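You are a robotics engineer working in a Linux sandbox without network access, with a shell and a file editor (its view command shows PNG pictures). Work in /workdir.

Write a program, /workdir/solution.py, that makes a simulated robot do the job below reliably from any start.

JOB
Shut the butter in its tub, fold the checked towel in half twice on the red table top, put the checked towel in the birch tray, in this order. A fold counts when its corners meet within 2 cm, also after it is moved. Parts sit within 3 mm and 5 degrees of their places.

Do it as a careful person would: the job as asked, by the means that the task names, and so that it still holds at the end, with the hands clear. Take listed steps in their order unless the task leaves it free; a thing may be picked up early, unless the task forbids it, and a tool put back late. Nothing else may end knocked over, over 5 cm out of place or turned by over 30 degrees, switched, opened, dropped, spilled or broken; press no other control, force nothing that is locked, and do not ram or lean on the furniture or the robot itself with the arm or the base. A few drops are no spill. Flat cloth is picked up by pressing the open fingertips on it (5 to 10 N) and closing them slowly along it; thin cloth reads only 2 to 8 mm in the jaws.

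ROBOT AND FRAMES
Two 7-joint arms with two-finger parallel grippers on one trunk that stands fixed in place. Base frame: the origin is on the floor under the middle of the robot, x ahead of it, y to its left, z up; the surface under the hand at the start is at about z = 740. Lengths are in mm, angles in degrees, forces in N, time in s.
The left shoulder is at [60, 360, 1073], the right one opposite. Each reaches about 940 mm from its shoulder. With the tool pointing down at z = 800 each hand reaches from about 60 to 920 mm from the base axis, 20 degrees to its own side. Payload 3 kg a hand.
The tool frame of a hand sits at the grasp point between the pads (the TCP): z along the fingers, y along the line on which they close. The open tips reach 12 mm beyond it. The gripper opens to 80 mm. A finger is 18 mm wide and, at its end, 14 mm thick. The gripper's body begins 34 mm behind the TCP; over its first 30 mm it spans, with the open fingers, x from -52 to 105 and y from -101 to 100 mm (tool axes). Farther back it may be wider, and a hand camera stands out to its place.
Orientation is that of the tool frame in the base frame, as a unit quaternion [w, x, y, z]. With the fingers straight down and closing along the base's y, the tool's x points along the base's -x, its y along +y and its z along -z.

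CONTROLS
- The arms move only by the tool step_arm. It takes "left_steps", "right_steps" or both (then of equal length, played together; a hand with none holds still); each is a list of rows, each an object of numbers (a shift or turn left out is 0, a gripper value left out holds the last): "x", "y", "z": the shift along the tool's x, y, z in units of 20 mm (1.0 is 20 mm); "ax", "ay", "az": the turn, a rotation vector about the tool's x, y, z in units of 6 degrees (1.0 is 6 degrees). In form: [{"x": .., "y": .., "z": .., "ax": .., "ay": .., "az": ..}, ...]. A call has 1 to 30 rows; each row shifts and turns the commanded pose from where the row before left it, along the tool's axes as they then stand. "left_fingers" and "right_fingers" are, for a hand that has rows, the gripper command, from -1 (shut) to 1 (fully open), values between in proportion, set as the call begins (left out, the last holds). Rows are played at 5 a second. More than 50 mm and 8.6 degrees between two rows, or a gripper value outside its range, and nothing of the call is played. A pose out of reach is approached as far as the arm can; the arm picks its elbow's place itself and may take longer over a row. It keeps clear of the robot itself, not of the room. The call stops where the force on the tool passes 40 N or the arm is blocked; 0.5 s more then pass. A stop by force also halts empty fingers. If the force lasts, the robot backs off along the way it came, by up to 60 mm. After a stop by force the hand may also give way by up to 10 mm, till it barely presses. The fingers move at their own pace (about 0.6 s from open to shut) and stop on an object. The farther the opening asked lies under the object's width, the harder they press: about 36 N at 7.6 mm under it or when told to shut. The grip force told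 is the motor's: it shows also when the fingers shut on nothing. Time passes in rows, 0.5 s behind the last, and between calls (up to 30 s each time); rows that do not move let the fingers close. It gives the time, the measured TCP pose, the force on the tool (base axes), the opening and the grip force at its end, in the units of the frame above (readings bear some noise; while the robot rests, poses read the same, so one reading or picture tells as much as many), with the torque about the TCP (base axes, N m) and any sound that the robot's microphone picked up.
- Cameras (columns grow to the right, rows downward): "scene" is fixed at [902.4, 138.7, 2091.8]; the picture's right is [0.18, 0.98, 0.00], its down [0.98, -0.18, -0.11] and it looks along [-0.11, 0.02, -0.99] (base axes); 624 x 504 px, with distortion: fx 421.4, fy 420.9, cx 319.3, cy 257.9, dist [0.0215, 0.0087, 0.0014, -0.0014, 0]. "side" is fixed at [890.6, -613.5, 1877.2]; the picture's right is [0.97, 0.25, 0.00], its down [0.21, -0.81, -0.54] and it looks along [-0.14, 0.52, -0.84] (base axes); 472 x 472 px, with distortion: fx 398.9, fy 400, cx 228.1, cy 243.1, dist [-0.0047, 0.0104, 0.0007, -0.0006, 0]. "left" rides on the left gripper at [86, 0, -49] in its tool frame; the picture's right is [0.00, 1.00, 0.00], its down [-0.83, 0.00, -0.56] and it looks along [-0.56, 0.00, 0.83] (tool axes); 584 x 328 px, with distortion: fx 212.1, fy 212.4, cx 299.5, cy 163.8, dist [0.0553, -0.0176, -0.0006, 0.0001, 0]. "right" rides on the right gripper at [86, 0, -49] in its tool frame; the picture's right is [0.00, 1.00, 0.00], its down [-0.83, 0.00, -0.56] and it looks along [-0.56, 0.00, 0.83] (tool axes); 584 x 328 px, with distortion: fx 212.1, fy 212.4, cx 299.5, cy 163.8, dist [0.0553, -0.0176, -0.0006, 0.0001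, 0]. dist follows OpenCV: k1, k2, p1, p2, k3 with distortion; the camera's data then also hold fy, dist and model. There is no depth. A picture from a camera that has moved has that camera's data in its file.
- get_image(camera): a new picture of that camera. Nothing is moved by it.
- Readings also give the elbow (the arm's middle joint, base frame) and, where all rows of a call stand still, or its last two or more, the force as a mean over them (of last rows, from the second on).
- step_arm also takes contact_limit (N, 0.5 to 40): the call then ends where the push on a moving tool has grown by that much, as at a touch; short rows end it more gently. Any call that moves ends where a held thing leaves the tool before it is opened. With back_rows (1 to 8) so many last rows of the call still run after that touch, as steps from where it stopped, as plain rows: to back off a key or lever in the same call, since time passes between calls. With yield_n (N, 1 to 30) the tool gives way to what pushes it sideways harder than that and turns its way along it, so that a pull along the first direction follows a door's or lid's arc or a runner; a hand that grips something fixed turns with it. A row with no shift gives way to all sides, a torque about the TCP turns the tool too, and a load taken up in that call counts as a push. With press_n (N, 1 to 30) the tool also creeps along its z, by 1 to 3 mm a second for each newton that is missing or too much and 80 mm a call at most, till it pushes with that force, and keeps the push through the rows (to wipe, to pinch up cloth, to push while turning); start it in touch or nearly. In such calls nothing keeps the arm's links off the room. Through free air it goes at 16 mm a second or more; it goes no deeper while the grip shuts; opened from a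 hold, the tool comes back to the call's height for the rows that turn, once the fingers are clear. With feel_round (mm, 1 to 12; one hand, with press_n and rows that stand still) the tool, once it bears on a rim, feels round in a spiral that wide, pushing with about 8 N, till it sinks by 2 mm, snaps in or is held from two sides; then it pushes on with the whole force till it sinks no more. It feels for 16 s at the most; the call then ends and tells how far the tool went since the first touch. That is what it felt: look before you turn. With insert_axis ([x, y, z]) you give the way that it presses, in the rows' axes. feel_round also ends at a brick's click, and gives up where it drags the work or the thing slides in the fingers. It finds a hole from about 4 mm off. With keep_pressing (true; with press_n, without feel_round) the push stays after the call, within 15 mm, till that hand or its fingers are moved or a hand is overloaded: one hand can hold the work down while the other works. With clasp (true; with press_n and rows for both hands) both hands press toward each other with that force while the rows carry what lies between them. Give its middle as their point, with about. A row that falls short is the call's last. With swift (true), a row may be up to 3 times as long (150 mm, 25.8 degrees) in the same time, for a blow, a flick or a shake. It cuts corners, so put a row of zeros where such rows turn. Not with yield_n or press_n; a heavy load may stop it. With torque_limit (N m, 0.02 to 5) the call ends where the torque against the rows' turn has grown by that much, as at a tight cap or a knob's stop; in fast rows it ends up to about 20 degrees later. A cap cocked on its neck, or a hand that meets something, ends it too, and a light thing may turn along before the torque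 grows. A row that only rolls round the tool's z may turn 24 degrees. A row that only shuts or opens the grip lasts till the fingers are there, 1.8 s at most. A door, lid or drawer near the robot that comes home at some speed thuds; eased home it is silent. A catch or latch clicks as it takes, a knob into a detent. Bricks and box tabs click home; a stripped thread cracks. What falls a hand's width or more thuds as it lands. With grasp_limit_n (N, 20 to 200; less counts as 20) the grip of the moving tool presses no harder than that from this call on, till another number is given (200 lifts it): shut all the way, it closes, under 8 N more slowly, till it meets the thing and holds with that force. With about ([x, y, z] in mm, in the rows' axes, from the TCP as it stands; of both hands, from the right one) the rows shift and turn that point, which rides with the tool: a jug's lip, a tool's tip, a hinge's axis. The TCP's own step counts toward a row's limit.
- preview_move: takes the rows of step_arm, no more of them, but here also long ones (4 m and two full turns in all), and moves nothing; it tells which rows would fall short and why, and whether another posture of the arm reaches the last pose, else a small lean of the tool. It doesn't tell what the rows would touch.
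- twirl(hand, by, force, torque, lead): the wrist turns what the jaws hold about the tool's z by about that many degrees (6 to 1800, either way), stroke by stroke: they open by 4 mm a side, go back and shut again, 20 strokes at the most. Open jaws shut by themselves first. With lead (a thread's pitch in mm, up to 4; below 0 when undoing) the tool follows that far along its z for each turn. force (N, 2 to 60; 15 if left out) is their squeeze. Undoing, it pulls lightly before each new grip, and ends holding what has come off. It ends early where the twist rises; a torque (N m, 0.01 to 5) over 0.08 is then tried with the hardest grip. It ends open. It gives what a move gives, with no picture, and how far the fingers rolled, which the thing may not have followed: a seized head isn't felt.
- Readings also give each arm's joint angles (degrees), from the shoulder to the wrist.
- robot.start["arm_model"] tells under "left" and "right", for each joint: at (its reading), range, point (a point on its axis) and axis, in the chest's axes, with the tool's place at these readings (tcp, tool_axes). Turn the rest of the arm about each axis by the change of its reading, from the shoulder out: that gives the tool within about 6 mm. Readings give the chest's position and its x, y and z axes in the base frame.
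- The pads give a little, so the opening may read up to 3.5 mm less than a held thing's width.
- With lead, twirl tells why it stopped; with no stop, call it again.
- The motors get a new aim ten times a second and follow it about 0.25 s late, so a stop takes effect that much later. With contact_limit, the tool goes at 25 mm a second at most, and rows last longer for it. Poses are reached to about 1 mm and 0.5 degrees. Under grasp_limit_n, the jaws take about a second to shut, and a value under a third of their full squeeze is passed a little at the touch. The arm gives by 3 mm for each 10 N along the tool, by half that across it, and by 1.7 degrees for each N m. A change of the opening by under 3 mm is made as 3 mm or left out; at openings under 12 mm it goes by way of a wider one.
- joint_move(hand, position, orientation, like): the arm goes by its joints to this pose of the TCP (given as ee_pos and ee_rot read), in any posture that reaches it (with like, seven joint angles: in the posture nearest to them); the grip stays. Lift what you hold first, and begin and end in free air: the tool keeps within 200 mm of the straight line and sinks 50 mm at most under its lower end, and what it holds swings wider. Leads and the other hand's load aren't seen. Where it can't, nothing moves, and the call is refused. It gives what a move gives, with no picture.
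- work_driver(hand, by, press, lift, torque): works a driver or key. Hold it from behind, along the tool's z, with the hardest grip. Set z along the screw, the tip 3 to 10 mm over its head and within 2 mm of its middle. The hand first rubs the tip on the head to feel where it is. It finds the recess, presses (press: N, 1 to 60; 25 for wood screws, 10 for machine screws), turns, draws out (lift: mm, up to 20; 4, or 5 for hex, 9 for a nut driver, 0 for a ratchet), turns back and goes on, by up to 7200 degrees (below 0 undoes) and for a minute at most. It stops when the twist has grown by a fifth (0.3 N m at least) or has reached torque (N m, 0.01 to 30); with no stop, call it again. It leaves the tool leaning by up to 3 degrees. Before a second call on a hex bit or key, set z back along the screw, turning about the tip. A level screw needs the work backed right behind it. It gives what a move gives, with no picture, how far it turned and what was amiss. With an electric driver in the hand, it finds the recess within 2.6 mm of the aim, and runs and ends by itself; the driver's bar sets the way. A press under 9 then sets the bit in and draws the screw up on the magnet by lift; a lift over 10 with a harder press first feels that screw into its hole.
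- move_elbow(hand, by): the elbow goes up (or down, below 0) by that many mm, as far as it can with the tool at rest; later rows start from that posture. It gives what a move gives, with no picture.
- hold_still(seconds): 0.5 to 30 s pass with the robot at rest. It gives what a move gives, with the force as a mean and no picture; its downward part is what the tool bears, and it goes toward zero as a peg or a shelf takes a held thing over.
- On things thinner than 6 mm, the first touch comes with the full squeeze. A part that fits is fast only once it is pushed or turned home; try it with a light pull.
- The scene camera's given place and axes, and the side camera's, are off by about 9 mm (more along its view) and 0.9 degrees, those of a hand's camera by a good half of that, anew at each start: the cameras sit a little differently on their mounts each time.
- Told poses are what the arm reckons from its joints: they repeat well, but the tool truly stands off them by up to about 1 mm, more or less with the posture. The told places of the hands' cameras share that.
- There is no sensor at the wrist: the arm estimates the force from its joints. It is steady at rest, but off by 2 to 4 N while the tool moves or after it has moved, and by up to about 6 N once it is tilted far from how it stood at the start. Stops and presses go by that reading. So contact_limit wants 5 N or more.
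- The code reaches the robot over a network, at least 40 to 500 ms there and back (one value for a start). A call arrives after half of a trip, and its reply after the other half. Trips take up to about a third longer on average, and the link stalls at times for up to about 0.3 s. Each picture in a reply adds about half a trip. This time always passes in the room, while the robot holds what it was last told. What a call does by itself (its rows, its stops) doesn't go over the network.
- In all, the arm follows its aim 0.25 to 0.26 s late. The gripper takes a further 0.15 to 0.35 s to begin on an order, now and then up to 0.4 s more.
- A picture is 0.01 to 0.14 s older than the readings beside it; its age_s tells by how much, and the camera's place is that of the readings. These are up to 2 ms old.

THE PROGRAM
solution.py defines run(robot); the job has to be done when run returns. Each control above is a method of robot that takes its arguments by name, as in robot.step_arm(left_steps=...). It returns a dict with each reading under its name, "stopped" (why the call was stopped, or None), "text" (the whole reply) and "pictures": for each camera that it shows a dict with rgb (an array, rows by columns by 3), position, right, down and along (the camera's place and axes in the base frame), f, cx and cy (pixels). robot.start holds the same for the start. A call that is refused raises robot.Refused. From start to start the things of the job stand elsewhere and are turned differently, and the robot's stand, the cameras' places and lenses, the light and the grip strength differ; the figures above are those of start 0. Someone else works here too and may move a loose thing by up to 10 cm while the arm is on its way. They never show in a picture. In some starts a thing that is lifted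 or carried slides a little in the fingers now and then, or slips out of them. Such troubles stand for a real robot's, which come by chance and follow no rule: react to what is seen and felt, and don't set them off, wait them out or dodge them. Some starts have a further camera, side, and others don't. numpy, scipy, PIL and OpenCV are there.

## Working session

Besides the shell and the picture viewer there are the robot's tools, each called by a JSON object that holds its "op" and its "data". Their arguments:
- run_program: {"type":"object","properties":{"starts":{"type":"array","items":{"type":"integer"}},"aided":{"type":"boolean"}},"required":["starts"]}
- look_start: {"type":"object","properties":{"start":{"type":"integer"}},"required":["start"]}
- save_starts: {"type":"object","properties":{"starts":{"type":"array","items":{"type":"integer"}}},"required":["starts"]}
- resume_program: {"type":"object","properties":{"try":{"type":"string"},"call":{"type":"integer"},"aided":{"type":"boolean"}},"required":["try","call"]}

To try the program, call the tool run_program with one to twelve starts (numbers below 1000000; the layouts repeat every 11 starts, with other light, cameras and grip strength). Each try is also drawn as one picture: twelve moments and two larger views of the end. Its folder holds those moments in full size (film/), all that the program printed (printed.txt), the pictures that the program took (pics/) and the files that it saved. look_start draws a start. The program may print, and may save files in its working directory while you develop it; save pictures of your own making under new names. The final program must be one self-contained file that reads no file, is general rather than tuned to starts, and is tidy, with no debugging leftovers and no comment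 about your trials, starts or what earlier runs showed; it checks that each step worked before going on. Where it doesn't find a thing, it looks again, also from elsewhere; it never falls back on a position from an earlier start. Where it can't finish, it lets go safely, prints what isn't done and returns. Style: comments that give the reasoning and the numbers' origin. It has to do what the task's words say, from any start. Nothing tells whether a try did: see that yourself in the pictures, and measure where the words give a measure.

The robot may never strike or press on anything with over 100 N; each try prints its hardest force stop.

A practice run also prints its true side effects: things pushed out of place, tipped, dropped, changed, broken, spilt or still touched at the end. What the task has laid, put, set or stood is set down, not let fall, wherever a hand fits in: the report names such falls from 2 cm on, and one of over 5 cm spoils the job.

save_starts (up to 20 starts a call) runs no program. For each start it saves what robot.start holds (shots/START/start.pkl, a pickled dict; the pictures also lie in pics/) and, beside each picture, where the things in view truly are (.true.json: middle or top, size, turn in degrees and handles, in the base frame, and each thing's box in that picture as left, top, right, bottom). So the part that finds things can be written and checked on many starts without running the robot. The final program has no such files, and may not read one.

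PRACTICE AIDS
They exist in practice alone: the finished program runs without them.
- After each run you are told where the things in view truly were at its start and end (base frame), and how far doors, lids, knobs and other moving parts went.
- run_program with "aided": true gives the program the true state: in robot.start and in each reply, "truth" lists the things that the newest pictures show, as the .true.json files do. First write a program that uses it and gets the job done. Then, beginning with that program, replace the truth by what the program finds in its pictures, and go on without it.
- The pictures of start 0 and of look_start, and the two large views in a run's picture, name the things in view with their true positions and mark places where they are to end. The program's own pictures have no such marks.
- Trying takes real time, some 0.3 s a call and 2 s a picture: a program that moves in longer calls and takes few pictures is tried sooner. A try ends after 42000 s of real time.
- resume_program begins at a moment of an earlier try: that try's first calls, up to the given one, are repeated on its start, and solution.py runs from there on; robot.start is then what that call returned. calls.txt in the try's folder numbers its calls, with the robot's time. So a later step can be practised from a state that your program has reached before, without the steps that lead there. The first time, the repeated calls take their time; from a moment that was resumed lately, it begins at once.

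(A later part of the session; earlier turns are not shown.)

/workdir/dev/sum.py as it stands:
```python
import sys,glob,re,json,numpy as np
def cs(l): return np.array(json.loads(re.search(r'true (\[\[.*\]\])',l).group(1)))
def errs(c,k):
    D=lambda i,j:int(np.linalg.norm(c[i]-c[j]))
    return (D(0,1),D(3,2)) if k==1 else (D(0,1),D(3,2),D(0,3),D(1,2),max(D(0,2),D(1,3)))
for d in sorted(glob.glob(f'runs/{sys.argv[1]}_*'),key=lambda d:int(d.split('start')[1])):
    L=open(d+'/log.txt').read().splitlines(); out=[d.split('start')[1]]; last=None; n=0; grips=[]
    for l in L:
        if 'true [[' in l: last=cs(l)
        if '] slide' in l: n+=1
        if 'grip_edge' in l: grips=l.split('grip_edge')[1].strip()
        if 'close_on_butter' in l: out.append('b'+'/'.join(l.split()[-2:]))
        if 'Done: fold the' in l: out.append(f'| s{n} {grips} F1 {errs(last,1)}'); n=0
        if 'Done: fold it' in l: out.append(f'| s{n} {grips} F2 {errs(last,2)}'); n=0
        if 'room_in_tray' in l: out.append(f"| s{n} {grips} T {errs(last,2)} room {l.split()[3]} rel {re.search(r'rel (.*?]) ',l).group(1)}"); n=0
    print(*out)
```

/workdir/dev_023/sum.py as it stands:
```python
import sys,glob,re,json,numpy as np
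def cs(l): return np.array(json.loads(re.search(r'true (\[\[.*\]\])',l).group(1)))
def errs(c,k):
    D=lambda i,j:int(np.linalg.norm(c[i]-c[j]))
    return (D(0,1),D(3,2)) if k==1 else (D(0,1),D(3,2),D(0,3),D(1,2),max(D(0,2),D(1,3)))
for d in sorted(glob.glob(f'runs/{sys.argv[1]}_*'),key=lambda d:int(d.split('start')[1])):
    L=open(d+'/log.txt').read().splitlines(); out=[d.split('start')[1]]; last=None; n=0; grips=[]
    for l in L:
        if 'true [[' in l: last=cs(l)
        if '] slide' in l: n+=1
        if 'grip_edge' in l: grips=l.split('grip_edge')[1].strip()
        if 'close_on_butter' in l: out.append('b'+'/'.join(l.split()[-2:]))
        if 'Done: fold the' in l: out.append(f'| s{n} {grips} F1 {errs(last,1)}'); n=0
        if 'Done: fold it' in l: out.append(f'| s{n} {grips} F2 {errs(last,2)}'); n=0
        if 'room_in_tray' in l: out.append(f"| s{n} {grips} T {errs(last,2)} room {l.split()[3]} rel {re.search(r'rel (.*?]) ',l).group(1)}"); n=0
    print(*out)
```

{"op": "run_program", "data": {"starts": [21,22,30,48,49,50,51,52,53,56,57,58], "aided": true}}

```text
start 21: the program ran to its end; ended at 450 s after 334 calls; force stops 0; side effects: none; picture: runs/027_start21/film.png
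truly, at the start (base frame, mm): butter tub middle [851.0, 370.0, 770.0], turned -109.0 degrees; fluted butter pat middle [590.0, 354.0, 766.0], turned -101.0 degrees; butter tub lid middle [724.0, 372.0, 759.0], turned -87.0 degrees; checked towel middle [780.0, -5.0, 742.0], its own corners [[631.0, -233.0, 741.0], [929.0, -232.0, 741.0], [933.0, 224.0, 741.0], [625.0, 224.0, 741.0]], 98% lying open; red table top top [820.0, -55.0, 740.0], turned -90.0 degrees; birch tray top [769.0, -416.0, 745.0], turned -88.0 degrees; round butter board middle [590.0, 354.0, 744.0], turned -101.0 degrees; birch tray middle [769.0, -416.0, 754.0], turned -88.0 degrees
truly, at the end (base frame, mm): butter tub middle [853.0, 372.0, 770.0], turned -109.0 degrees; fluted butter pat middle [850.0, 374.0, 770.0], turned -101.0 degrees; butter tub lid middle [853.0, 372.0, 811.0], turned -86.0 degrees; checked towel middle [679.0, -1.0, 744.0], its own corners [[787.0, 76.0, 742.0], [782.0, 78.0, 741.0], [788.0, 76.0, 746.0], [788.0, 78.0, 744.0]], 27% lying open; red table top top [820.0, -55.0, 740.0], turned -90.0 degrees; birch tray top [769.0, -416.0, 745.0], turned -88.0 degrees; round butter board middle [590.0, 354.0, 744.0], turned -101.0 degrees; birch tray middle [769.0, -416.0, 754.0], turned -88.0 degrees
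Setback: the lid isn't between the fingers.
Setback: the lid slipped out of the fingers.
Setback: the lid doesn't sit on the tub.
Setback: the tub doesn't stay in its place.
Setback: the right arm can't follow.
Setback: the right arm can't follow.
Setback: the right arm can't follow.
Setback: the right arm can't follow.
Setback: the right arm can't follow.
Setback: the right arm can't follow.
Stopped, because it went wrong 6 times. Not done: put it in the tray.

start 22: the program ran to its end; ended at 486 s after 346 calls; force stops 1, the hardest at 60 N; side effects: none; picture: runs/027_start22/film.png
truly, at the start (base frame, mm): butter tub middle [840.0, 356.0, 770.0], turned -112.0 degrees; fluted butter pat middle [579.0, 287.0, 766.0], turned -77.0 degrees; butter tub lid middle [704.0, 378.0, 759.0], turned -96.0 degrees; checked towel middle [780.0, -5.0, 742.0], its own corners [[631.0, -233.0, 741.0], [929.0, -232.0, 741.0], [933.0, 224.0, 741.0], [625.0, 224.0, 741.0]], 98% lying open; red table top top [820.0, -55.0, 740.0], turned -90.0 degrees; birch tray top [799.0, -399.0, 745.0], turned -93.0 degrees; birch tray middle [799.0, -399.0, 754.0], turned -93.0 degrees
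truly, at the end (base frame, mm): butter tub middle [799.0, 365.0, 770.0], turned -114.0 degrees; fluted butter pat middle [798.0, 364.0, 770.0], turned -79.0 degrees; butter tub lid middle [799.0, 365.0, 811.0], turned -97.0 degrees; checked towel middle [800.0, -397.0, 749.0], its own corners [[697.0, -474.0, 748.0], [696.0, -476.0, 746.0], [690.0, -467.0, 750.0], [687.0, -471.0, 748.0]], 28% lying open; red table top top [820.0, -55.0, 740.0], turned -90.0 degrees; birch tray top [799.0, -399.0, 745.0], turned -93.0 degrees; round butter board middle [579.0, 287.0, 744.0], turned -77.0 degrees; birch tray middle [799.0, -399.0, 754.0], turned -93.0 degrees
Setback: the tub has been moved out of sight or reach.
Setback: the lid slipped out of the fingers.
Setback: the fingers missed the towel's edge.
Setback: a move was stopped: stopped in row 2 (right hand): the force on the tool passed its limit at 60 N (the readings are from after the stop); the commanded pose is now the measured one.

start 30: the program ran to its end; ended at 348 s after 239 calls; force stops 0; side effects: none; picture: runs/027_start30/film.png
truly, at the start (base frame, mm): butter tub middle [862.0, 368.0, 770.0], turned -68.0 degrees; fluted butter pat middle [590.0, 306.0, 766.0], turned -119.0 degrees; butter tub lid middle [729.0, 362.0, 759.0], turned -79.0 degrees; checked towel middle [780.0, -5.0, 742.0], its own corners [[631.0, -233.0, 741.0], [929.0, -232.0, 741.0], [933.0, 224.0, 741.0], [625.0, 224.0, 741.0]], 98% lying open; red table top top [820.0, -55.0, 740.0], turned -90.0 degrees; birch tray top [692.0, -371.0, 745.0], turned -87.0 degrees; round butter board middle [590.0, 306.0, 744.0], turned -119.0 degrees; birch tray middle [692.0, -371.0, 754.0], turned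 -87.0 degrees
truly, at the end (base frame, mm): butter tub middle [860.0, 366.0, 770.0], turned -67.0 degrees; fluted butter pat middle [861.0, 366.0, 770.0], turned -116.0 degrees; butter tub lid middle [861.0, 366.0, 812.0], turned -79.0 degrees; checked towel middle [687.0, -374.0, 748.0], its own corners [[587.0, -462.0, 748.0], [587.0, -465.0, 746.0], [592.0, -459.0, 751.0], [587.0, -459.0, 749.0]], 27% lying open; red table top top [820.0, -55.0, 740.0], turned -90.0 degrees; birch tray top [692.0, -371.0, 745.0], turned -87.0 degrees; round butter board middle [590.0, 306.0, 744.0], turned -119.0 degrees; birch tray middle [692.0, -371.0, 754.0], turned -87.0 degrees

start 48: the program ran to its end; ended at 383 s after 233 calls; force stops 1, the hardest at 40 N; side effects: none; picture: runs/027_start48/film.png
truly, at the start (base frame, mm): butter tub middle [853.0, 336.0, 770.0], turned -69.0 degrees; fluted butter pat middle [583.0, 374.0, 766.0], turned -94.0 degrees; butter tub lid middle [711.0, 365.0, 759.0], turned -83.0 degrees; checked towel middle [780.0, -5.0, 742.0], its own corners [[631.0, -233.0, 741.0], [929.0, -232.0, 741.0], [933.0, 224.0, 741.0], [625.0, 224.0, 741.0]], 98% lying open; red table top top [820.0, -55.0, 740.0], turned -90.0 degrees; birch tray top [728.0, -390.0, 745.0], turned -76.0 degrees; round butter board middle [583.0, 374.0, 744.0], turned -94.0 degrees; birch tray middle [728.0, -390.0, 754.0], turned -76.0 degrees
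truly, at the end (base frame, mm): butter tub middle [853.0, 336.0, 770.0], turned -69.0 degrees; fluted butter pat middle [853.0, 337.0, 770.0], turned -93.0 degrees; butter tub lid middle [853.0, 336.0, 811.0], turned -84.0 degrees; checked towel middle [722.0, -396.0, 748.0], its own corners [[638.0, -496.0, 748.0], [638.0, -501.0, 746.0], [642.0, -496.0, 751.0], [639.0, -499.0, 749.0]], 27% lying open; red table top top [820.0, -55.0, 740.0], turned -90.0 degrees; birch tray top [728.0, -390.0, 745.0], turned -76.0 degrees; round butter board middle [583.0, 374.0, 744.0], turned -94.0 degrees; birch tray middle [728.0, -390.0, 754.0], turned -76.0 degrees

start 49: the program ran to its end; ended at 414 s after 280 calls; force stops 0; side effects: none; picture: runs/027_start49/film.png
truly, at the start (base frame, mm): butter tub middle [843.0, 362.0, 770.0], turned -118.0 degrees; fluted butter pat middle [591.0, 373.0, 766.0], turned -88.0 degrees; butter tub lid middle [710.0, 330.0, 759.0], turned -90.0 degrees; checked towel middle [780.0, -5.0, 742.0], its own corners [[631.0, -233.0, 741.0], [929.0, -232.0, 741.0], [933.0, 224.0, 741.0], [625.0, 224.0, 741.0]], 98% lying open; red table top top [820.0, -55.0, 740.0], turned -90.0 degrees; birch tray top [699.0, -407.0, 745.0], turned -93.0 degrees
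truly, at the end (base frame, mm): butter tub middle [845.0, 361.0, 770.0], turned -119.0 degrees; fluted butter pat middle [843.0, 361.0, 770.0], turned -89.0 degrees; butter tub lid middle [845.0, 360.0, 812.0], turned -90.0 degrees; checked towel middle [694.0, -406.0, 748.0], its own corners [[584.0, -479.0, 748.0], [584.0, -481.0, 746.0], [589.0, -479.0, 751.0], [585.0, -479.0, 749.0]], 27% lying open; red table top top [820.0, -55.0, 740.0], turned -90.0 degrees; birch tray top [699.0, -407.0, 745.0], turned -93.0 degrees; round butter board middle [591.0, 373.0, 744.0], turned -88.0 degrees; birch tray middle [699.0, -407.0, 754.0], turned -93.0 degrees
Setback: the lid isn't between the fingers.
Setback: the right arm can't follow.
Setback: the right arm can't follow.
Setback: the right arm can't follow.

start 50: the program ran to its end; ended at 611 s after 430 calls; force stops 1, the hardest at 50 N; side effects: none; picture: runs/027_start50/film.png
truly, at the start (base frame, mm): butter tub middle [865.0, 340.0, 770.0], turned -80.0 degrees; fluted butter pat middle [592.0, 327.0, 766.0], turned -82.0 degrees; butter tub lid middle [707.0, 294.0, 759.0], turned -96.0 degrees; checked towel middle [780.0, -5.0, 742.0], its own corners [[631.0, -233.0, 741.0], [929.0, -232.0, 741.0], [933.0, 224.0, 741.0], [625.0, 224.0, 741.0]], 98% lying open; red table top top [820.0, -55.0, 740.0], turned -90.0 degrees; birch tray top [736.0, -360.0, 745.0], turned -92.0 degrees; round butter board middle [592.0, 327.0, 744.0], turned -82.0 degrees; birch tray middle [736.0, -360.0, 754.0], turned -92.0 degrees
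truly, at the end (base frame, mm): butter tub middle [815.0, 288.0, 770.0], turned -116.0 degrees; fluted butter pat middle [814.0, 288.0, 770.0], turned -82.0 degrees; butter tub lid middle [815.0, 288.0, 812.0], turned -92.0 degrees; checked towel middle [710.0, 0.0, 744.0], its own corners [[497.0, -45.0, 743.0], [500.0, -46.0, 741.0], [916.0, 7.0, 741.0], [902.0, 2.0, 743.0]], 43% lying open; red table top top [820.0, -55.0, 740.0], turned -90.0 degrees; birch tray top [736.0, -360.0, 745.0], turned -92.0 degrees; round butter board middle [592.0, 327.0, 744.0], turned -82.0 degrees; birch tray middle [736.0, -360.0, 754.0], turned -92.0 degrees
Setback: the tub has been moved out of sight or reach.
Setback: a move was stopped: stopped in row 3 (right hand): the force on the tool passed its limit at 50 N (the readings are from after the stop); the commanded pose is now the measured one.
Setback: the fingers missed the towel's edge.
Setback: the fingers missed the towel's edge.
Setback: the fingers missed the towel's edge.
Setback: the fingers missed the towel's edge.
Setback: the fingers missed the towel's edge.
Setback: the fingers missed the towel's edge.
Stopped, because it went wrong 6 times. Not done: fold it again; put it in the tray.

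start 51: the program ran to its end; ended at 427 s after 272 calls; force stops 0; side effects: none; picture: runs/027_start51/film.png
truly, at the start (base frame, mm): butter tub middle [840.0, 325.0, 770.0], turned -83.0 degrees; fluted butter pat middle [571.0, 274.0, 766.0], turned -89.0 degrees; butter tub lid middle [688.0, 344.0, 759.0], turned -103.0 degrees; checked towel middle [780.0, -5.0, 742.0], its own corners [[631.0, -233.0, 741.0], [929.0, -232.0, 741.0], [933.0, 224.0, 741.0], [625.0, 224.0, 741.0]], 98% lying open; red table top top [820.0, -55.0, 740.0], turned -90.0 degrees; birch tray top [740.0, -403.0, 745.0], turned -84.0 degrees; round butter board middle [571.0, 274.0, 744.0], turned -89.0 degrees; birch tray middle [740.0, -403.0, 754.0], turned -84.0 degrees
truly, at the end (base frame, mm): butter tub middle [791.0, 371.0, 770.0], turned -84.0 degrees; fluted butter pat middle [790.0, 371.0, 770.0], turned -90.0 degrees; butter tub lid middle [791.0, 371.0, 812.0], turned -103.0 degrees; checked towel middle [737.0, -406.0, 748.0], its own corners [[635.0, -492.0, 748.0], [635.0, -498.0, 746.0], [645.0, -494.0, 750.0], [642.0, -495.0, 748.0]], 27% lying open; red table top top [820.0, -55.0, 740.0], turned -90.0 degrees; birch tray top [740.0, -403.0, 745.0], turned -84.0 degrees; round butter board middle [571.0, 274.0, 744.0], turned -89.0 degrees; birch tray middle [740.0, -403.0, 754.0], turned -84.0 degrees
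Setback: the fingers missed the towel's edge.

start 52: the program ran to its end; ended at 434 s after 308 calls; force stops 0; side effects: none; picture: runs/027_start52/film.png
truly, at the start (base frame, mm): butter tub middle [862.0, 368.0, 770.0], turned -68.0 degrees; fluted butter pat middle [590.0, 306.0, 766.0], turned -119.0 degrees; butter tub lid middle [729.0, 362.0, 759.0], turned -79.0 degrees; checked towel middle [780.0, -5.0, 742.0], its own corners [[631.0, -233.0, 741.0], [929.0, -232.0, 741.0], [933.0, 224.0, 741.0], [625.0, 224.0, 741.0]], 98% lying open; red table top top [820.0, -55.0, 740.0], turned -90.0 degrees; birch tray top [692.0, -371.0, 745.0], turned -87.0 degrees; round butter board middle [590.0, 306.0, 744.0], turned -119.0 degrees; birch tray middle [692.0, -371.0, 754.0], turned -87.0 degrees
truly, at the end (base frame, mm): butter tub middle [860.0, 369.0, 770.0], turned -67.0 degrees; fluted butter pat middle [860.0, 369.0, 770.0], turned -118.0 degrees; butter tub lid middle [861.0, 368.0, 812.0], turned -79.0 degrees; checked towel middle [685.0, -375.0, 748.0], its own corners [[580.0, -460.0, 748.0], [579.0, -463.0, 746.0], [591.0, -456.0, 751.0], [586.0, -458.0, 749.0]], 27% lying open; red table top top [820.0, -55.0, 740.0], turned -90.0 degrees; birch tray top [692.0, -371.0, 745.0], turned -87.0 degrees; round butter board middle [590.0, 306.0, 744.0], turned -119.0 degrees; birch tray middle [692.0, -371.0, 754.0], turned -87.0 degrees
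Setback: the fingers missed the towel's edge.
Setback: the fingers missed the towel's edge.

start 53: the program ran to its end; ended at 394 s after 234 calls; force stops 0; side effects: none; picture: runs/027_start53/film.png
truly, at the start (base frame, mm): butter tub middle [830.0, 351.0, 770.0], turned -97.0 degrees; fluted butter pat middle [599.0, 314.0, 766.0], turned -98.0 degrees; butter tub lid middle [710.0, 330.0, 759.0], turned -90.0 degrees; checked towel middle [780.0, -5.0, 742.0], its own corners [[631.0, -233.0, 741.0], [929.0, -232.0, 741.0], [933.0, 224.0, 741.0], [625.0, 224.0, 741.0]], 98% lying open; red table top top [820.0, -55.0, 740.0], turned -90.0 degrees; birch tray top [769.0, -420.0, 745.0], turned -89.0 degrees; round butter board middle [599.0, 314.0, 744.0], turned -98.0 degrees
truly, at the end (base frame, mm): butter tub middle [830.0, 350.0, 770.0], turned -96.0 degrees; fluted butter pat middle [829.0, 349.0, 770.0], turned -98.0 degrees; butter tub lid middle [830.0, 350.0, 811.0], turned -90.0 degrees; checked towel middle [768.0, -422.0, 748.0], its own corners [[661.0, -501.0, 748.0], [661.0, -503.0, 746.0], [667.0, -500.0, 751.0], [662.0, -500.0, 749.0]], 27% lying open; red table top top [820.0, -55.0, 740.0], turned -90.0 degrees; birch tray top [769.0, -420.0, 745.0], turned -89.0 degrees; round butter board middle [599.0, 314.0, 744.0], turned -98.0 degrees; birch tray middle [769.0, -420.0, 754.0], turned -89.0 degrees

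start 56: the program ran to its end; ended at 365 s after 244 calls; force stops 1, the hardest at 40 N; side effects: none; picture: runs/027_start56/film.png
truly, at the start (base frame, mm): butter tub middle [860.0, 335.0, 770.0], turned -53.0 degrees; fluted butter pat middle [580.0, 341.0, 766.0], turned -80.0 degrees; butter tub lid middle [719.0, 302.0, 759.0], turned -82.0 degrees; checked towel middle [780.0, -5.0, 742.0], its own corners [[631.0, -233.0, 741.0], [929.0, -232.0, 741.0], [933.0, 224.0, 741.0], [625.0, 224.0, 741.0]], 98% lying open; red table top top [820.0, -55.0, 740.0], turned -90.0 degrees; birch tray top [810.0, -401.0, 745.0], turned -84.0 degrees; round butter board middle [580.0, 341.0, 744.0], turned -80.0 degrees; birch tray middle [810.0, -401.0, 754.0], turned -84.0 degrees
truly, at the end (base frame, mm): butter tub middle [860.0, 335.0, 770.0], turned -53.0 degrees; fluted butter pat middle [861.0, 334.0, 770.0], turned -79.0 degrees; butter tub lid middle [861.0, 335.0, 812.0], turned -82.0 degrees; checked towel middle [807.0, -406.0, 748.0], its own corners [[708.0, -494.0, 748.0], [708.0, -495.0, 746.0], [715.0, -497.0, 750.0], [712.0, -498.0, 748.0]], 26% lying open; red table top top [820.0, -55.0, 740.0], turned -90.0 degrees; birch tray top [810.0, -401.0, 745.0], turned -84.0 degrees; round butter board middle [580.0, 341.0, 744.0], turned -80.0 degrees; birch tray middle [810.0, -401.0, 754.0], turned -84.0 degrees

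start 57: the program ran to its end; ended at 425 s after 233 calls; force stops 0; side effects: none; picture: runs/027_start57/film.png
truly, at the start (base frame, mm): butter tub middle [848.0, 311.0, 770.0], turned -70.0 degrees; fluted butter pat middle [583.0, 322.0, 766.0], turned -89.0 degrees; butter tub lid middle [713.0, 372.0, 759.0], turned -81.0 degrees; checked towel middle [780.0, -5.0, 742.0], its own corners [[631.0, -233.0, 741.0], [929.0, -232.0, 741.0], [933.0, 224.0, 741.0], [625.0, 224.0, 741.0]], 98% lying open; red table top top [820.0, -55.0, 740.0], turned -90.0 degrees; birch tray top [711.0, -382.0, 745.0], turned -92.0 degrees; round butter board middle [583.0, 322.0, 744.0], turned -89.0 degrees; birch tray middle [711.0, -382.0, 754.0], turned -92.0 degrees
truly, at the end (base frame, mm): butter tub middle [849.0, 312.0, 770.0], turned -69.0 degrees; fluted butter pat middle [847.0, 313.0, 770.0], turned -88.0 degrees; butter tub lid middle [850.0, 312.0, 812.0], turned -81.0 degrees; checked towel middle [703.0, -386.0, 748.0], its own corners [[589.0, -462.0, 748.0], [588.0, -464.0, 746.0], [602.0, -457.0, 751.0], [598.0, -457.0, 749.0]], 28% lying open; red table top top [820.0, -55.0, 740.0], turned -90.0 degrees; birch tray top [711.0, -382.0, 745.0], turned -92.0 degrees; round butter board middle [583.0, 322.0, 744.0], turned -89.0 degrees; birch tray middle [711.0, -382.0, 754.0], turned -92.0 degrees

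start 58: the program ran to its end; ended at 474 s after 270 calls; force stops 1, the hardest at 45 N; side effects: none; picture: runs/027_start58/film.png
truly, at the start (base frame, mm): butter tub middle [850.0, 339.0, 770.0], turned -54.0 degrees; fluted butter pat middle [592.0, 304.0, 766.0], turned -72.0 degrees; butter tub lid middle [711.0, 342.0, 759.0], turned -90.0 degrees; checked towel middle [780.0, -5.0, 742.0], its own corners [[631.0, -233.0, 741.0], [929.0, -232.0, 741.0], [933.0, 224.0, 741.0], [625.0, 224.0, 741.0]], 98% lying open; red table top top [820.0, -55.0, 740.0], turned -90.0 degrees; birch tray top [765.0, -398.0, 745.0], turned -99.0 degrees; round butter board middle [592.0, 304.0, 744.0], turned -72.0 degrees; birch tray middle [765.0, -398.0, 754.0], turned -99.0 degrees
truly, at the end (base frame, mm): butter tub middle [851.0, 340.0, 770.0], turned -55.0 degrees; fluted butter pat middle [851.0, 340.0, 770.0], turned -73.0 degrees; butter tub lid middle [851.0, 340.0, 812.0], turned -85.0 degrees; checked towel middle [680.0, 3.0, 744.0], its own corners [[788.0, 80.0, 742.0], [785.0, 83.0, 741.0], [785.0, 84.0, 745.0], [787.0, 82.0, 744.0]], 26% lying open; red table top top [820.0, -55.0, 740.0], turned -90.0 degrees; birch tray top [765.0, -398.0, 745.0], turned -99.0 degrees; round butter board middle [592.0, 304.0, 744.0], turned -72.0 degrees
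Setback: the lid slipped out of the fingers.
Setback: the lid slipped out of the fingers.
Setback: the right arm can't follow.
Setback: the right arm can't follow.
Setback: the right arm can't follow.
While letting go: it found no way there; nothing moved.
Setback: a move was stopped: stopped in row 3 (right hand): the force on the tool passed its limit at 45 N (the readings are from after the stop) (hand on the other arm); the commanded pose is now the measured one.
Setback: the right arm can't follow.
Setback: the right arm can't follow.
While letting go: it found no way there; nothing moved.
Stopped, because it went wrong 6 times. Not done: put it in the tray.
```

```bash
cd /workdir; python3 dev/sum.py 027; grep -E "PRINT (S|W)|STOP|GO|Trace" runs/027_*/log.txt | sed 's/array//g; s#runs/027_##; s#/log.txt##' | cut -c1-170; grep -c JOINT runs/027_*/log.txt | tr '\n' ' '
```

```text
21 b43.0/1.8 | s2 [2.1, 1.8] F1 (8, 3) | s1 [2.8, 2.8] F2 (5, 2, 3, 8, 6)
22 b42.3/3.9 b42.0/3.8 | s2 [2.0, 2.0] F1 (2, 2) | s4 [2.8, 3.4] F2 (2, 3, 15, 17, 17) | s2 [4.5] T (3, 5, 10, 11, 10) room 14.6 rel [5.4 7.2]
30 b43.2/1.6 | s2 [2.0, 2.0] F1 (3, 3) | s1 [3.1, 3.1] F2 (2, 2, 3, 5, 5) | s2 [4.8] T (3, 5, 3, 9, 6) room 21.2 rel [-1.3  2.3]
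48 b42.1/3.8 | s2 [2.0, 2.0] F1 (4, 3) | s1 [2.9, 2.9] F2 (3, 2, 4, 7, 6) | s2 [4.3] T (5, 4, 3, 8, 5) room 22.4 rel [-3.3  0.3]
49 b43.5/1.5 | s2 [2.0, 1.9] F1 (3, 3) | s1 [2.9, 2.9] F2 (2, 3, 3, 6, 5) | s2 [4.6] T (2, 4, 1, 7, 5) room 18.9 rel [-1.   5.7]
50 b41.9/4.8 b42.1/4.9 | s3 [2.1, 1.8] F1 (3, 2)
51 b43.3/2.0 | s2 [2.0, 2.0] F1 (6, 2) | s3 [2.7, 2.3] F2 (5, 1, 4, 3, 5) | s2 [4.3] T (6, 3, 7, 11, 10) room 23.9 rel [-1.8  1.8]
52 b42.0/3.7 | s2 [2.0, 2.0] F1 (3, 3) | s5 [2.5, 2.5] F2 (3, 5, 2, 5, 6) | s2 [4.5] T (3, 5, 6, 14, 12) room 20.1 rel [-5.1  1.9]
53 b42.1/3.3 | s2 [2.1, 1.8] F1 (4, 3) | s1 [2.8, 3.0] F2 (4, 3, 1, 5, 5) | s2 [4.6] T (2, 5, 1, 8, 6) room 22.0 rel [2.7 4.5]
56 b40.3/3.5 | s2 [2.0, 2.0] F1 (3, 3) | s1 [2.9, 2.9] F2 (2, 2, 3, 6, 5) | s2 [4.6] T (2, 3, 5, 8, 8) room 24.5 rel [1.2 0.6]
57 b42.3/4.0 | s2 [1.9, 1.9] F1 (4, 5) | s1 [2.7, 2.7] F2 (3, 4, 6, 7, 8) | s2 [4.6] T (3, 4, 10, 16, 14) room 17.5 rel [-7.5  1.7]
58 b42.4/4.3 | s2 [2.0, 2.0] F1 (6, 2) | s1 [2.8, 2.8] F2 (3, 2, 3, 4, 5)
start21:[8 12s] STOP stopped in row 16 (right hand): the force on the t [('right', [575.6, -254.5, 753.1], [-2.2, -1.0, -0.2])]
start21:[70 86s] STOP stopped in row 2 (left hand): the force on the too [('left', [851.7, 371.3, 797.2], [-0.7, 1.4, 0.9])]
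start21:[89 109s] PRINT Setback: the lid isn't between the fingers.
start21:[105 130s] STOP stopped in row 4 (left hand): the held thing left  [('left', [807.6, 348.2, 847.3], [-1.0, 2.4, -0.7])]
start21:[105 130s] PRINT Setback: the lid slipped out of the fingers.
start21:[126 157s] STOP stopped in row 2 (left hand): the force on the too [('left', [851.6, 370.8, 826.5], [-0.9, 1.1, -1.0])]
start21:[138 172s] PRINT Setback: the lid doesn't sit on the tub.
start21:[166 203s] PRINT Setback: the tub doesn't stay in its place.
start21:[270 353s] PRINT Setback: the right arm can't follow.
start21:[282 372s] PRINT Setback: the right arm can't follow.
start21:[294 389s] PRINT Setback: the right arm can't follow.
start21:[306 406s] PRINT Setback: the right arm can't follow.
start21:[318 425s] PRINT Setback: the right arm can't follow.
start21:[330 442s] PRINT Setback: the right arm can't follow.
start21:[334 450s] PRINT Stopped, because it went wrong 6 times. Not done: put it in the tray.
start22:[8 13s] STOP stopped in row 15 (right hand): the force on the t [('right', [584.7, -285.0, 752.5], [-0.5, -0.2, 1.7])]
start22:[62 80s] PRINT Setback: the tub has been moved out of sight or reach.
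start22:[144 185s] STOP stopped in row 5 (left hand): the held thing left  [('left', [797.3, 363.9, 847.8], [0.2, -0.4, -0.5])]
start22:[144 185s] PRINT Setback: the lid slipped out of the fingers.
start22:[235 313s] PRINT Setback: the fingers missed the towel's edge.
start22:[267 357s] STOP stopped in row 2 (right hand): the force on the to [('left', [499.3, 61.0, 746.8], [1.9, 1.8, -0.6]), ('right', [501.9, -54.7, 743.1], [-4.8, 1.7,
start22:[267 357s] PRINT Setback: a move was stopped: stopped in row 2 (right hand): the force on the tool passed its limit at 60 N (the readings are from after the stop)
start30:[8 12s] STOP stopped in row 15 (right hand): the force on the t [('right', [564.6, -199.8, 751.7], [-0.7, -0.1, -1.4])]
start30:[98 126s] STOP stopped in row 2 (left hand): the force on the too [('left', [857.1, 366.8, 826.5], [-1.9, 0.5, 1.2])]
start48:[8 14s] STOP stopped in row 14 (left hand): the force on the to [('left', [580.6, 264.6, 752.4], [1.2, -0.7, -0.5])]
start48:[92 136s] STOP stopped in row 2 (left hand): the force on the too [('left', [853.1, 336.4, 825.7], [1.3, -0.8, -3.2])]
start49:[8 14s] STOP stopped in row 15 (left hand): the force on the to [('left', [575.8, 259.7, 752.5], [-0.4, 1.6, 1.1])]
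start49:[83 112s] PRINT Setback: the lid isn't between the fingers.
start49:[103 138s] STOP stopped in row 2 (left hand): the force on the too [('left', [843.9, 360.5, 828.2], [0.5, 1.3, -0.9])]
start49:[197 279s] PRINT Setback: the right arm can't follow.
start49:[209 298s] PRINT Setback: the right arm can't follow.
start49:[221 315s] PRINT Setback: the right arm can't follow.
start50:[8 12s] STOP stopped in row 16 (left hand): the force on the to [('left', [569.0, 24.5, 752.3], [0.5, 0.2, -0.6])]
start50:[65 83s] PRINT Setback: the tub has been moved out of sight or reach.
start50:[71 93s] STOP stopped in row 3 (left hand): the force on the too [('left', [589.7, 326.9, 783.2], [-1.6, -0.3, 1.1])]
start50:[86 121s] GO 2 [('left', ([161. , 317.3,  52. ]))]
start50:[160 212s] STOP stopped in row 2 (left hand): the force on the too [('left', [814.5, 288.4, 826.4], [-1.3, 0.0, 2.8])]
start50:[190 252s] STOP stopped in row 3 (right hand): the force on the to [('left', [571.6, 148.0, 754.4], [-1.3, 0.5, 1.0]), ('right', [577.7, -157.2, 754.2], [-3.2, -2
start50:[190 252s] PRINT Setback: a move was stopped: stopped in row 3 (right hand): the force on the tool passed its limit at 50 N (the readings are from after the stop)
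start50:[276 380s] PRINT Setback: the fingers missed the towel's edge.
start50:[302 420s] PRINT Setback: the fingers missed the towel's edge.
start50:[339 476s] PRINT Setback: the fingers missed the towel's edge.
start50:[365 515s] PRINT Setback: the fingers missed the towel's edge.
start50:[402 569s] PRINT Setback: the fingers missed the towel's edge.
start50:[428 608s] PRINT Setback: the fingers missed the towel's edge.
start50:[430 611s] PRINT Stopped, because it went wrong 6 times. Not done: fold it again; put it in the tray.
start51:[8 14s] STOP stopped in row 16 (left hand): the force on the to [('left', [575.0, 379.8, 752.2], [1.1, 0.1, 2.9])]
start51:[57 80s] STOP stopped in row 3 (left hand): the held thing left  [('left', [571.2, 274.6, 783.0], [2.3, 0.7, 1.4])]
start51:[94 128s] STOP stopped in row 2 (left hand): the force on the too [('left', [789.2, 371.6, 826.5], [0.1, 1.5, 0.9])]
start51:[182 268s] PRINT Setback: the fingers missed the towel's edge.
start52:[8 12s] STOP stopped in row 15 (right hand): the force on the t [('right', [575.7, -155.9, 752.1], [-1.4, 1.2, -0.1])]
start52:[92 111s] STOP stopped in row 2 (left hand): the force on the too [('left', [857.0, 368.3, 826.2], [-0.1, -0.6, 1.1])]
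start52:[181 238s] PRINT Setback: the fingers missed the towel's edge.
start52:[218 290s] PRINT Setback: the fingers missed the towel's edge.
start53:[8 14s] STOP stopped in row 15 (right hand): the force on the t [('right', [570.4, -270.4, 752.2], [0.4, -0.3, 0.0])]
start53:[93 138s] STOP stopped in row 2 (left hand): the force on the too [('left', [828.4, 350.1, 827.4], [0.3, -0.3, -0.2])]
start56:[8 12s] STOP stopped in row 14 (right hand): the force on the t [('right', [585.5, -449.7, 752.8], [0.5, -0.3, 0.1])]
start56:[103 139s] STOP stopped in row 2 (left hand): the force on the too [('left', [858.6, 335.6, 826.5], [0.9, -0.3, 1.4])]
start57:[8 15s] STOP stopped in row 15 (right hand): the force on the t [('right', [565.7, -199.2, 752.6], [0.1, 0.2, 1.2])]
start57:[92 152s] STOP stopped in row 2 (left hand): the force on the too [('left', [845.3, 312.6, 826.4], [0.8, 1.8, 1.0])]
start58:[8 15s] STOP stopped in row 15 (right hand): the force on the t [('right', [565.7, -249.8, 752.4], [-1.5, 1.1, 2.5])]
start58:[85 141s] STOP stopped in row 4 (left hand): the held thing left  [('left', [711.2, 342.6, 830.5], [2.2, -1.3, -2.0])]
start58:[85 141s] PRINT Setback: the lid slipped out of the fingers.
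start58:[100 166s] STOP stopped in row 5 (left hand): the held thing left  [('left', [708.8, 343.2, 845.2], [0.2, -0.2, -0.9])]
start58:[100 166s] PRINT Setback: the lid slipped out of the fingers.
start58:[121 200s] STOP stopped in row 2 (left hand): the force on the too [('left', [850.1, 340.6, 826.8], [1.9, 0.3, 1.5])]
start58:[215 376s] PRINT Setback: the right arm can't follow.
start58:[227 399s] PRINT Setback: the right arm can't follow.
start58:[239 420s] PRINT Setback: the right arm can't follow.
start58:[241 424s] PRINT While letting go: it found no way there; nothing moved.
start58:[243 427s] STOP stopped in row 3 (right hand): the force on the to [('left', [633.3, 280.1, 1042.5], [2.3, -2.5, -1.1]), ('right', [698.7, 240.4, 902.6], [1.6, 1.
start58:[243 427s] PRINT Setback: a move was stopped: stopped in row 3 (right hand): the force on the tool passed its limit at 45 N (the readings are from after the stop)
start58:[253 446s] PRINT Setback: the right arm can't follow.
start58:[265 469s] PRINT Setback: the right arm can't follow.
start58:[267 472s] PRINT While letting go: it found no way there; nothing moved.
start58:[268 474s] PRINT Stopped, because it went wrong 6 times. Not done: put it in the tray.
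runs/027_start21/log.txt:50 runs/027_start22/log.txt:7 runs/027_start30/log.txt:2 runs/027_start48/log.txt:2 runs/027_start49/log.txt:27 runs/027_start50/log.txt:12 runs/027_start51/log.txt:4 runs/027_start52/log.txt:6 runs/027_start53/log.txt:2 runs/027_start56/log.txt:2 runs/027_start57/log.txt:2 runs/027_start58/log.txt:44 
```

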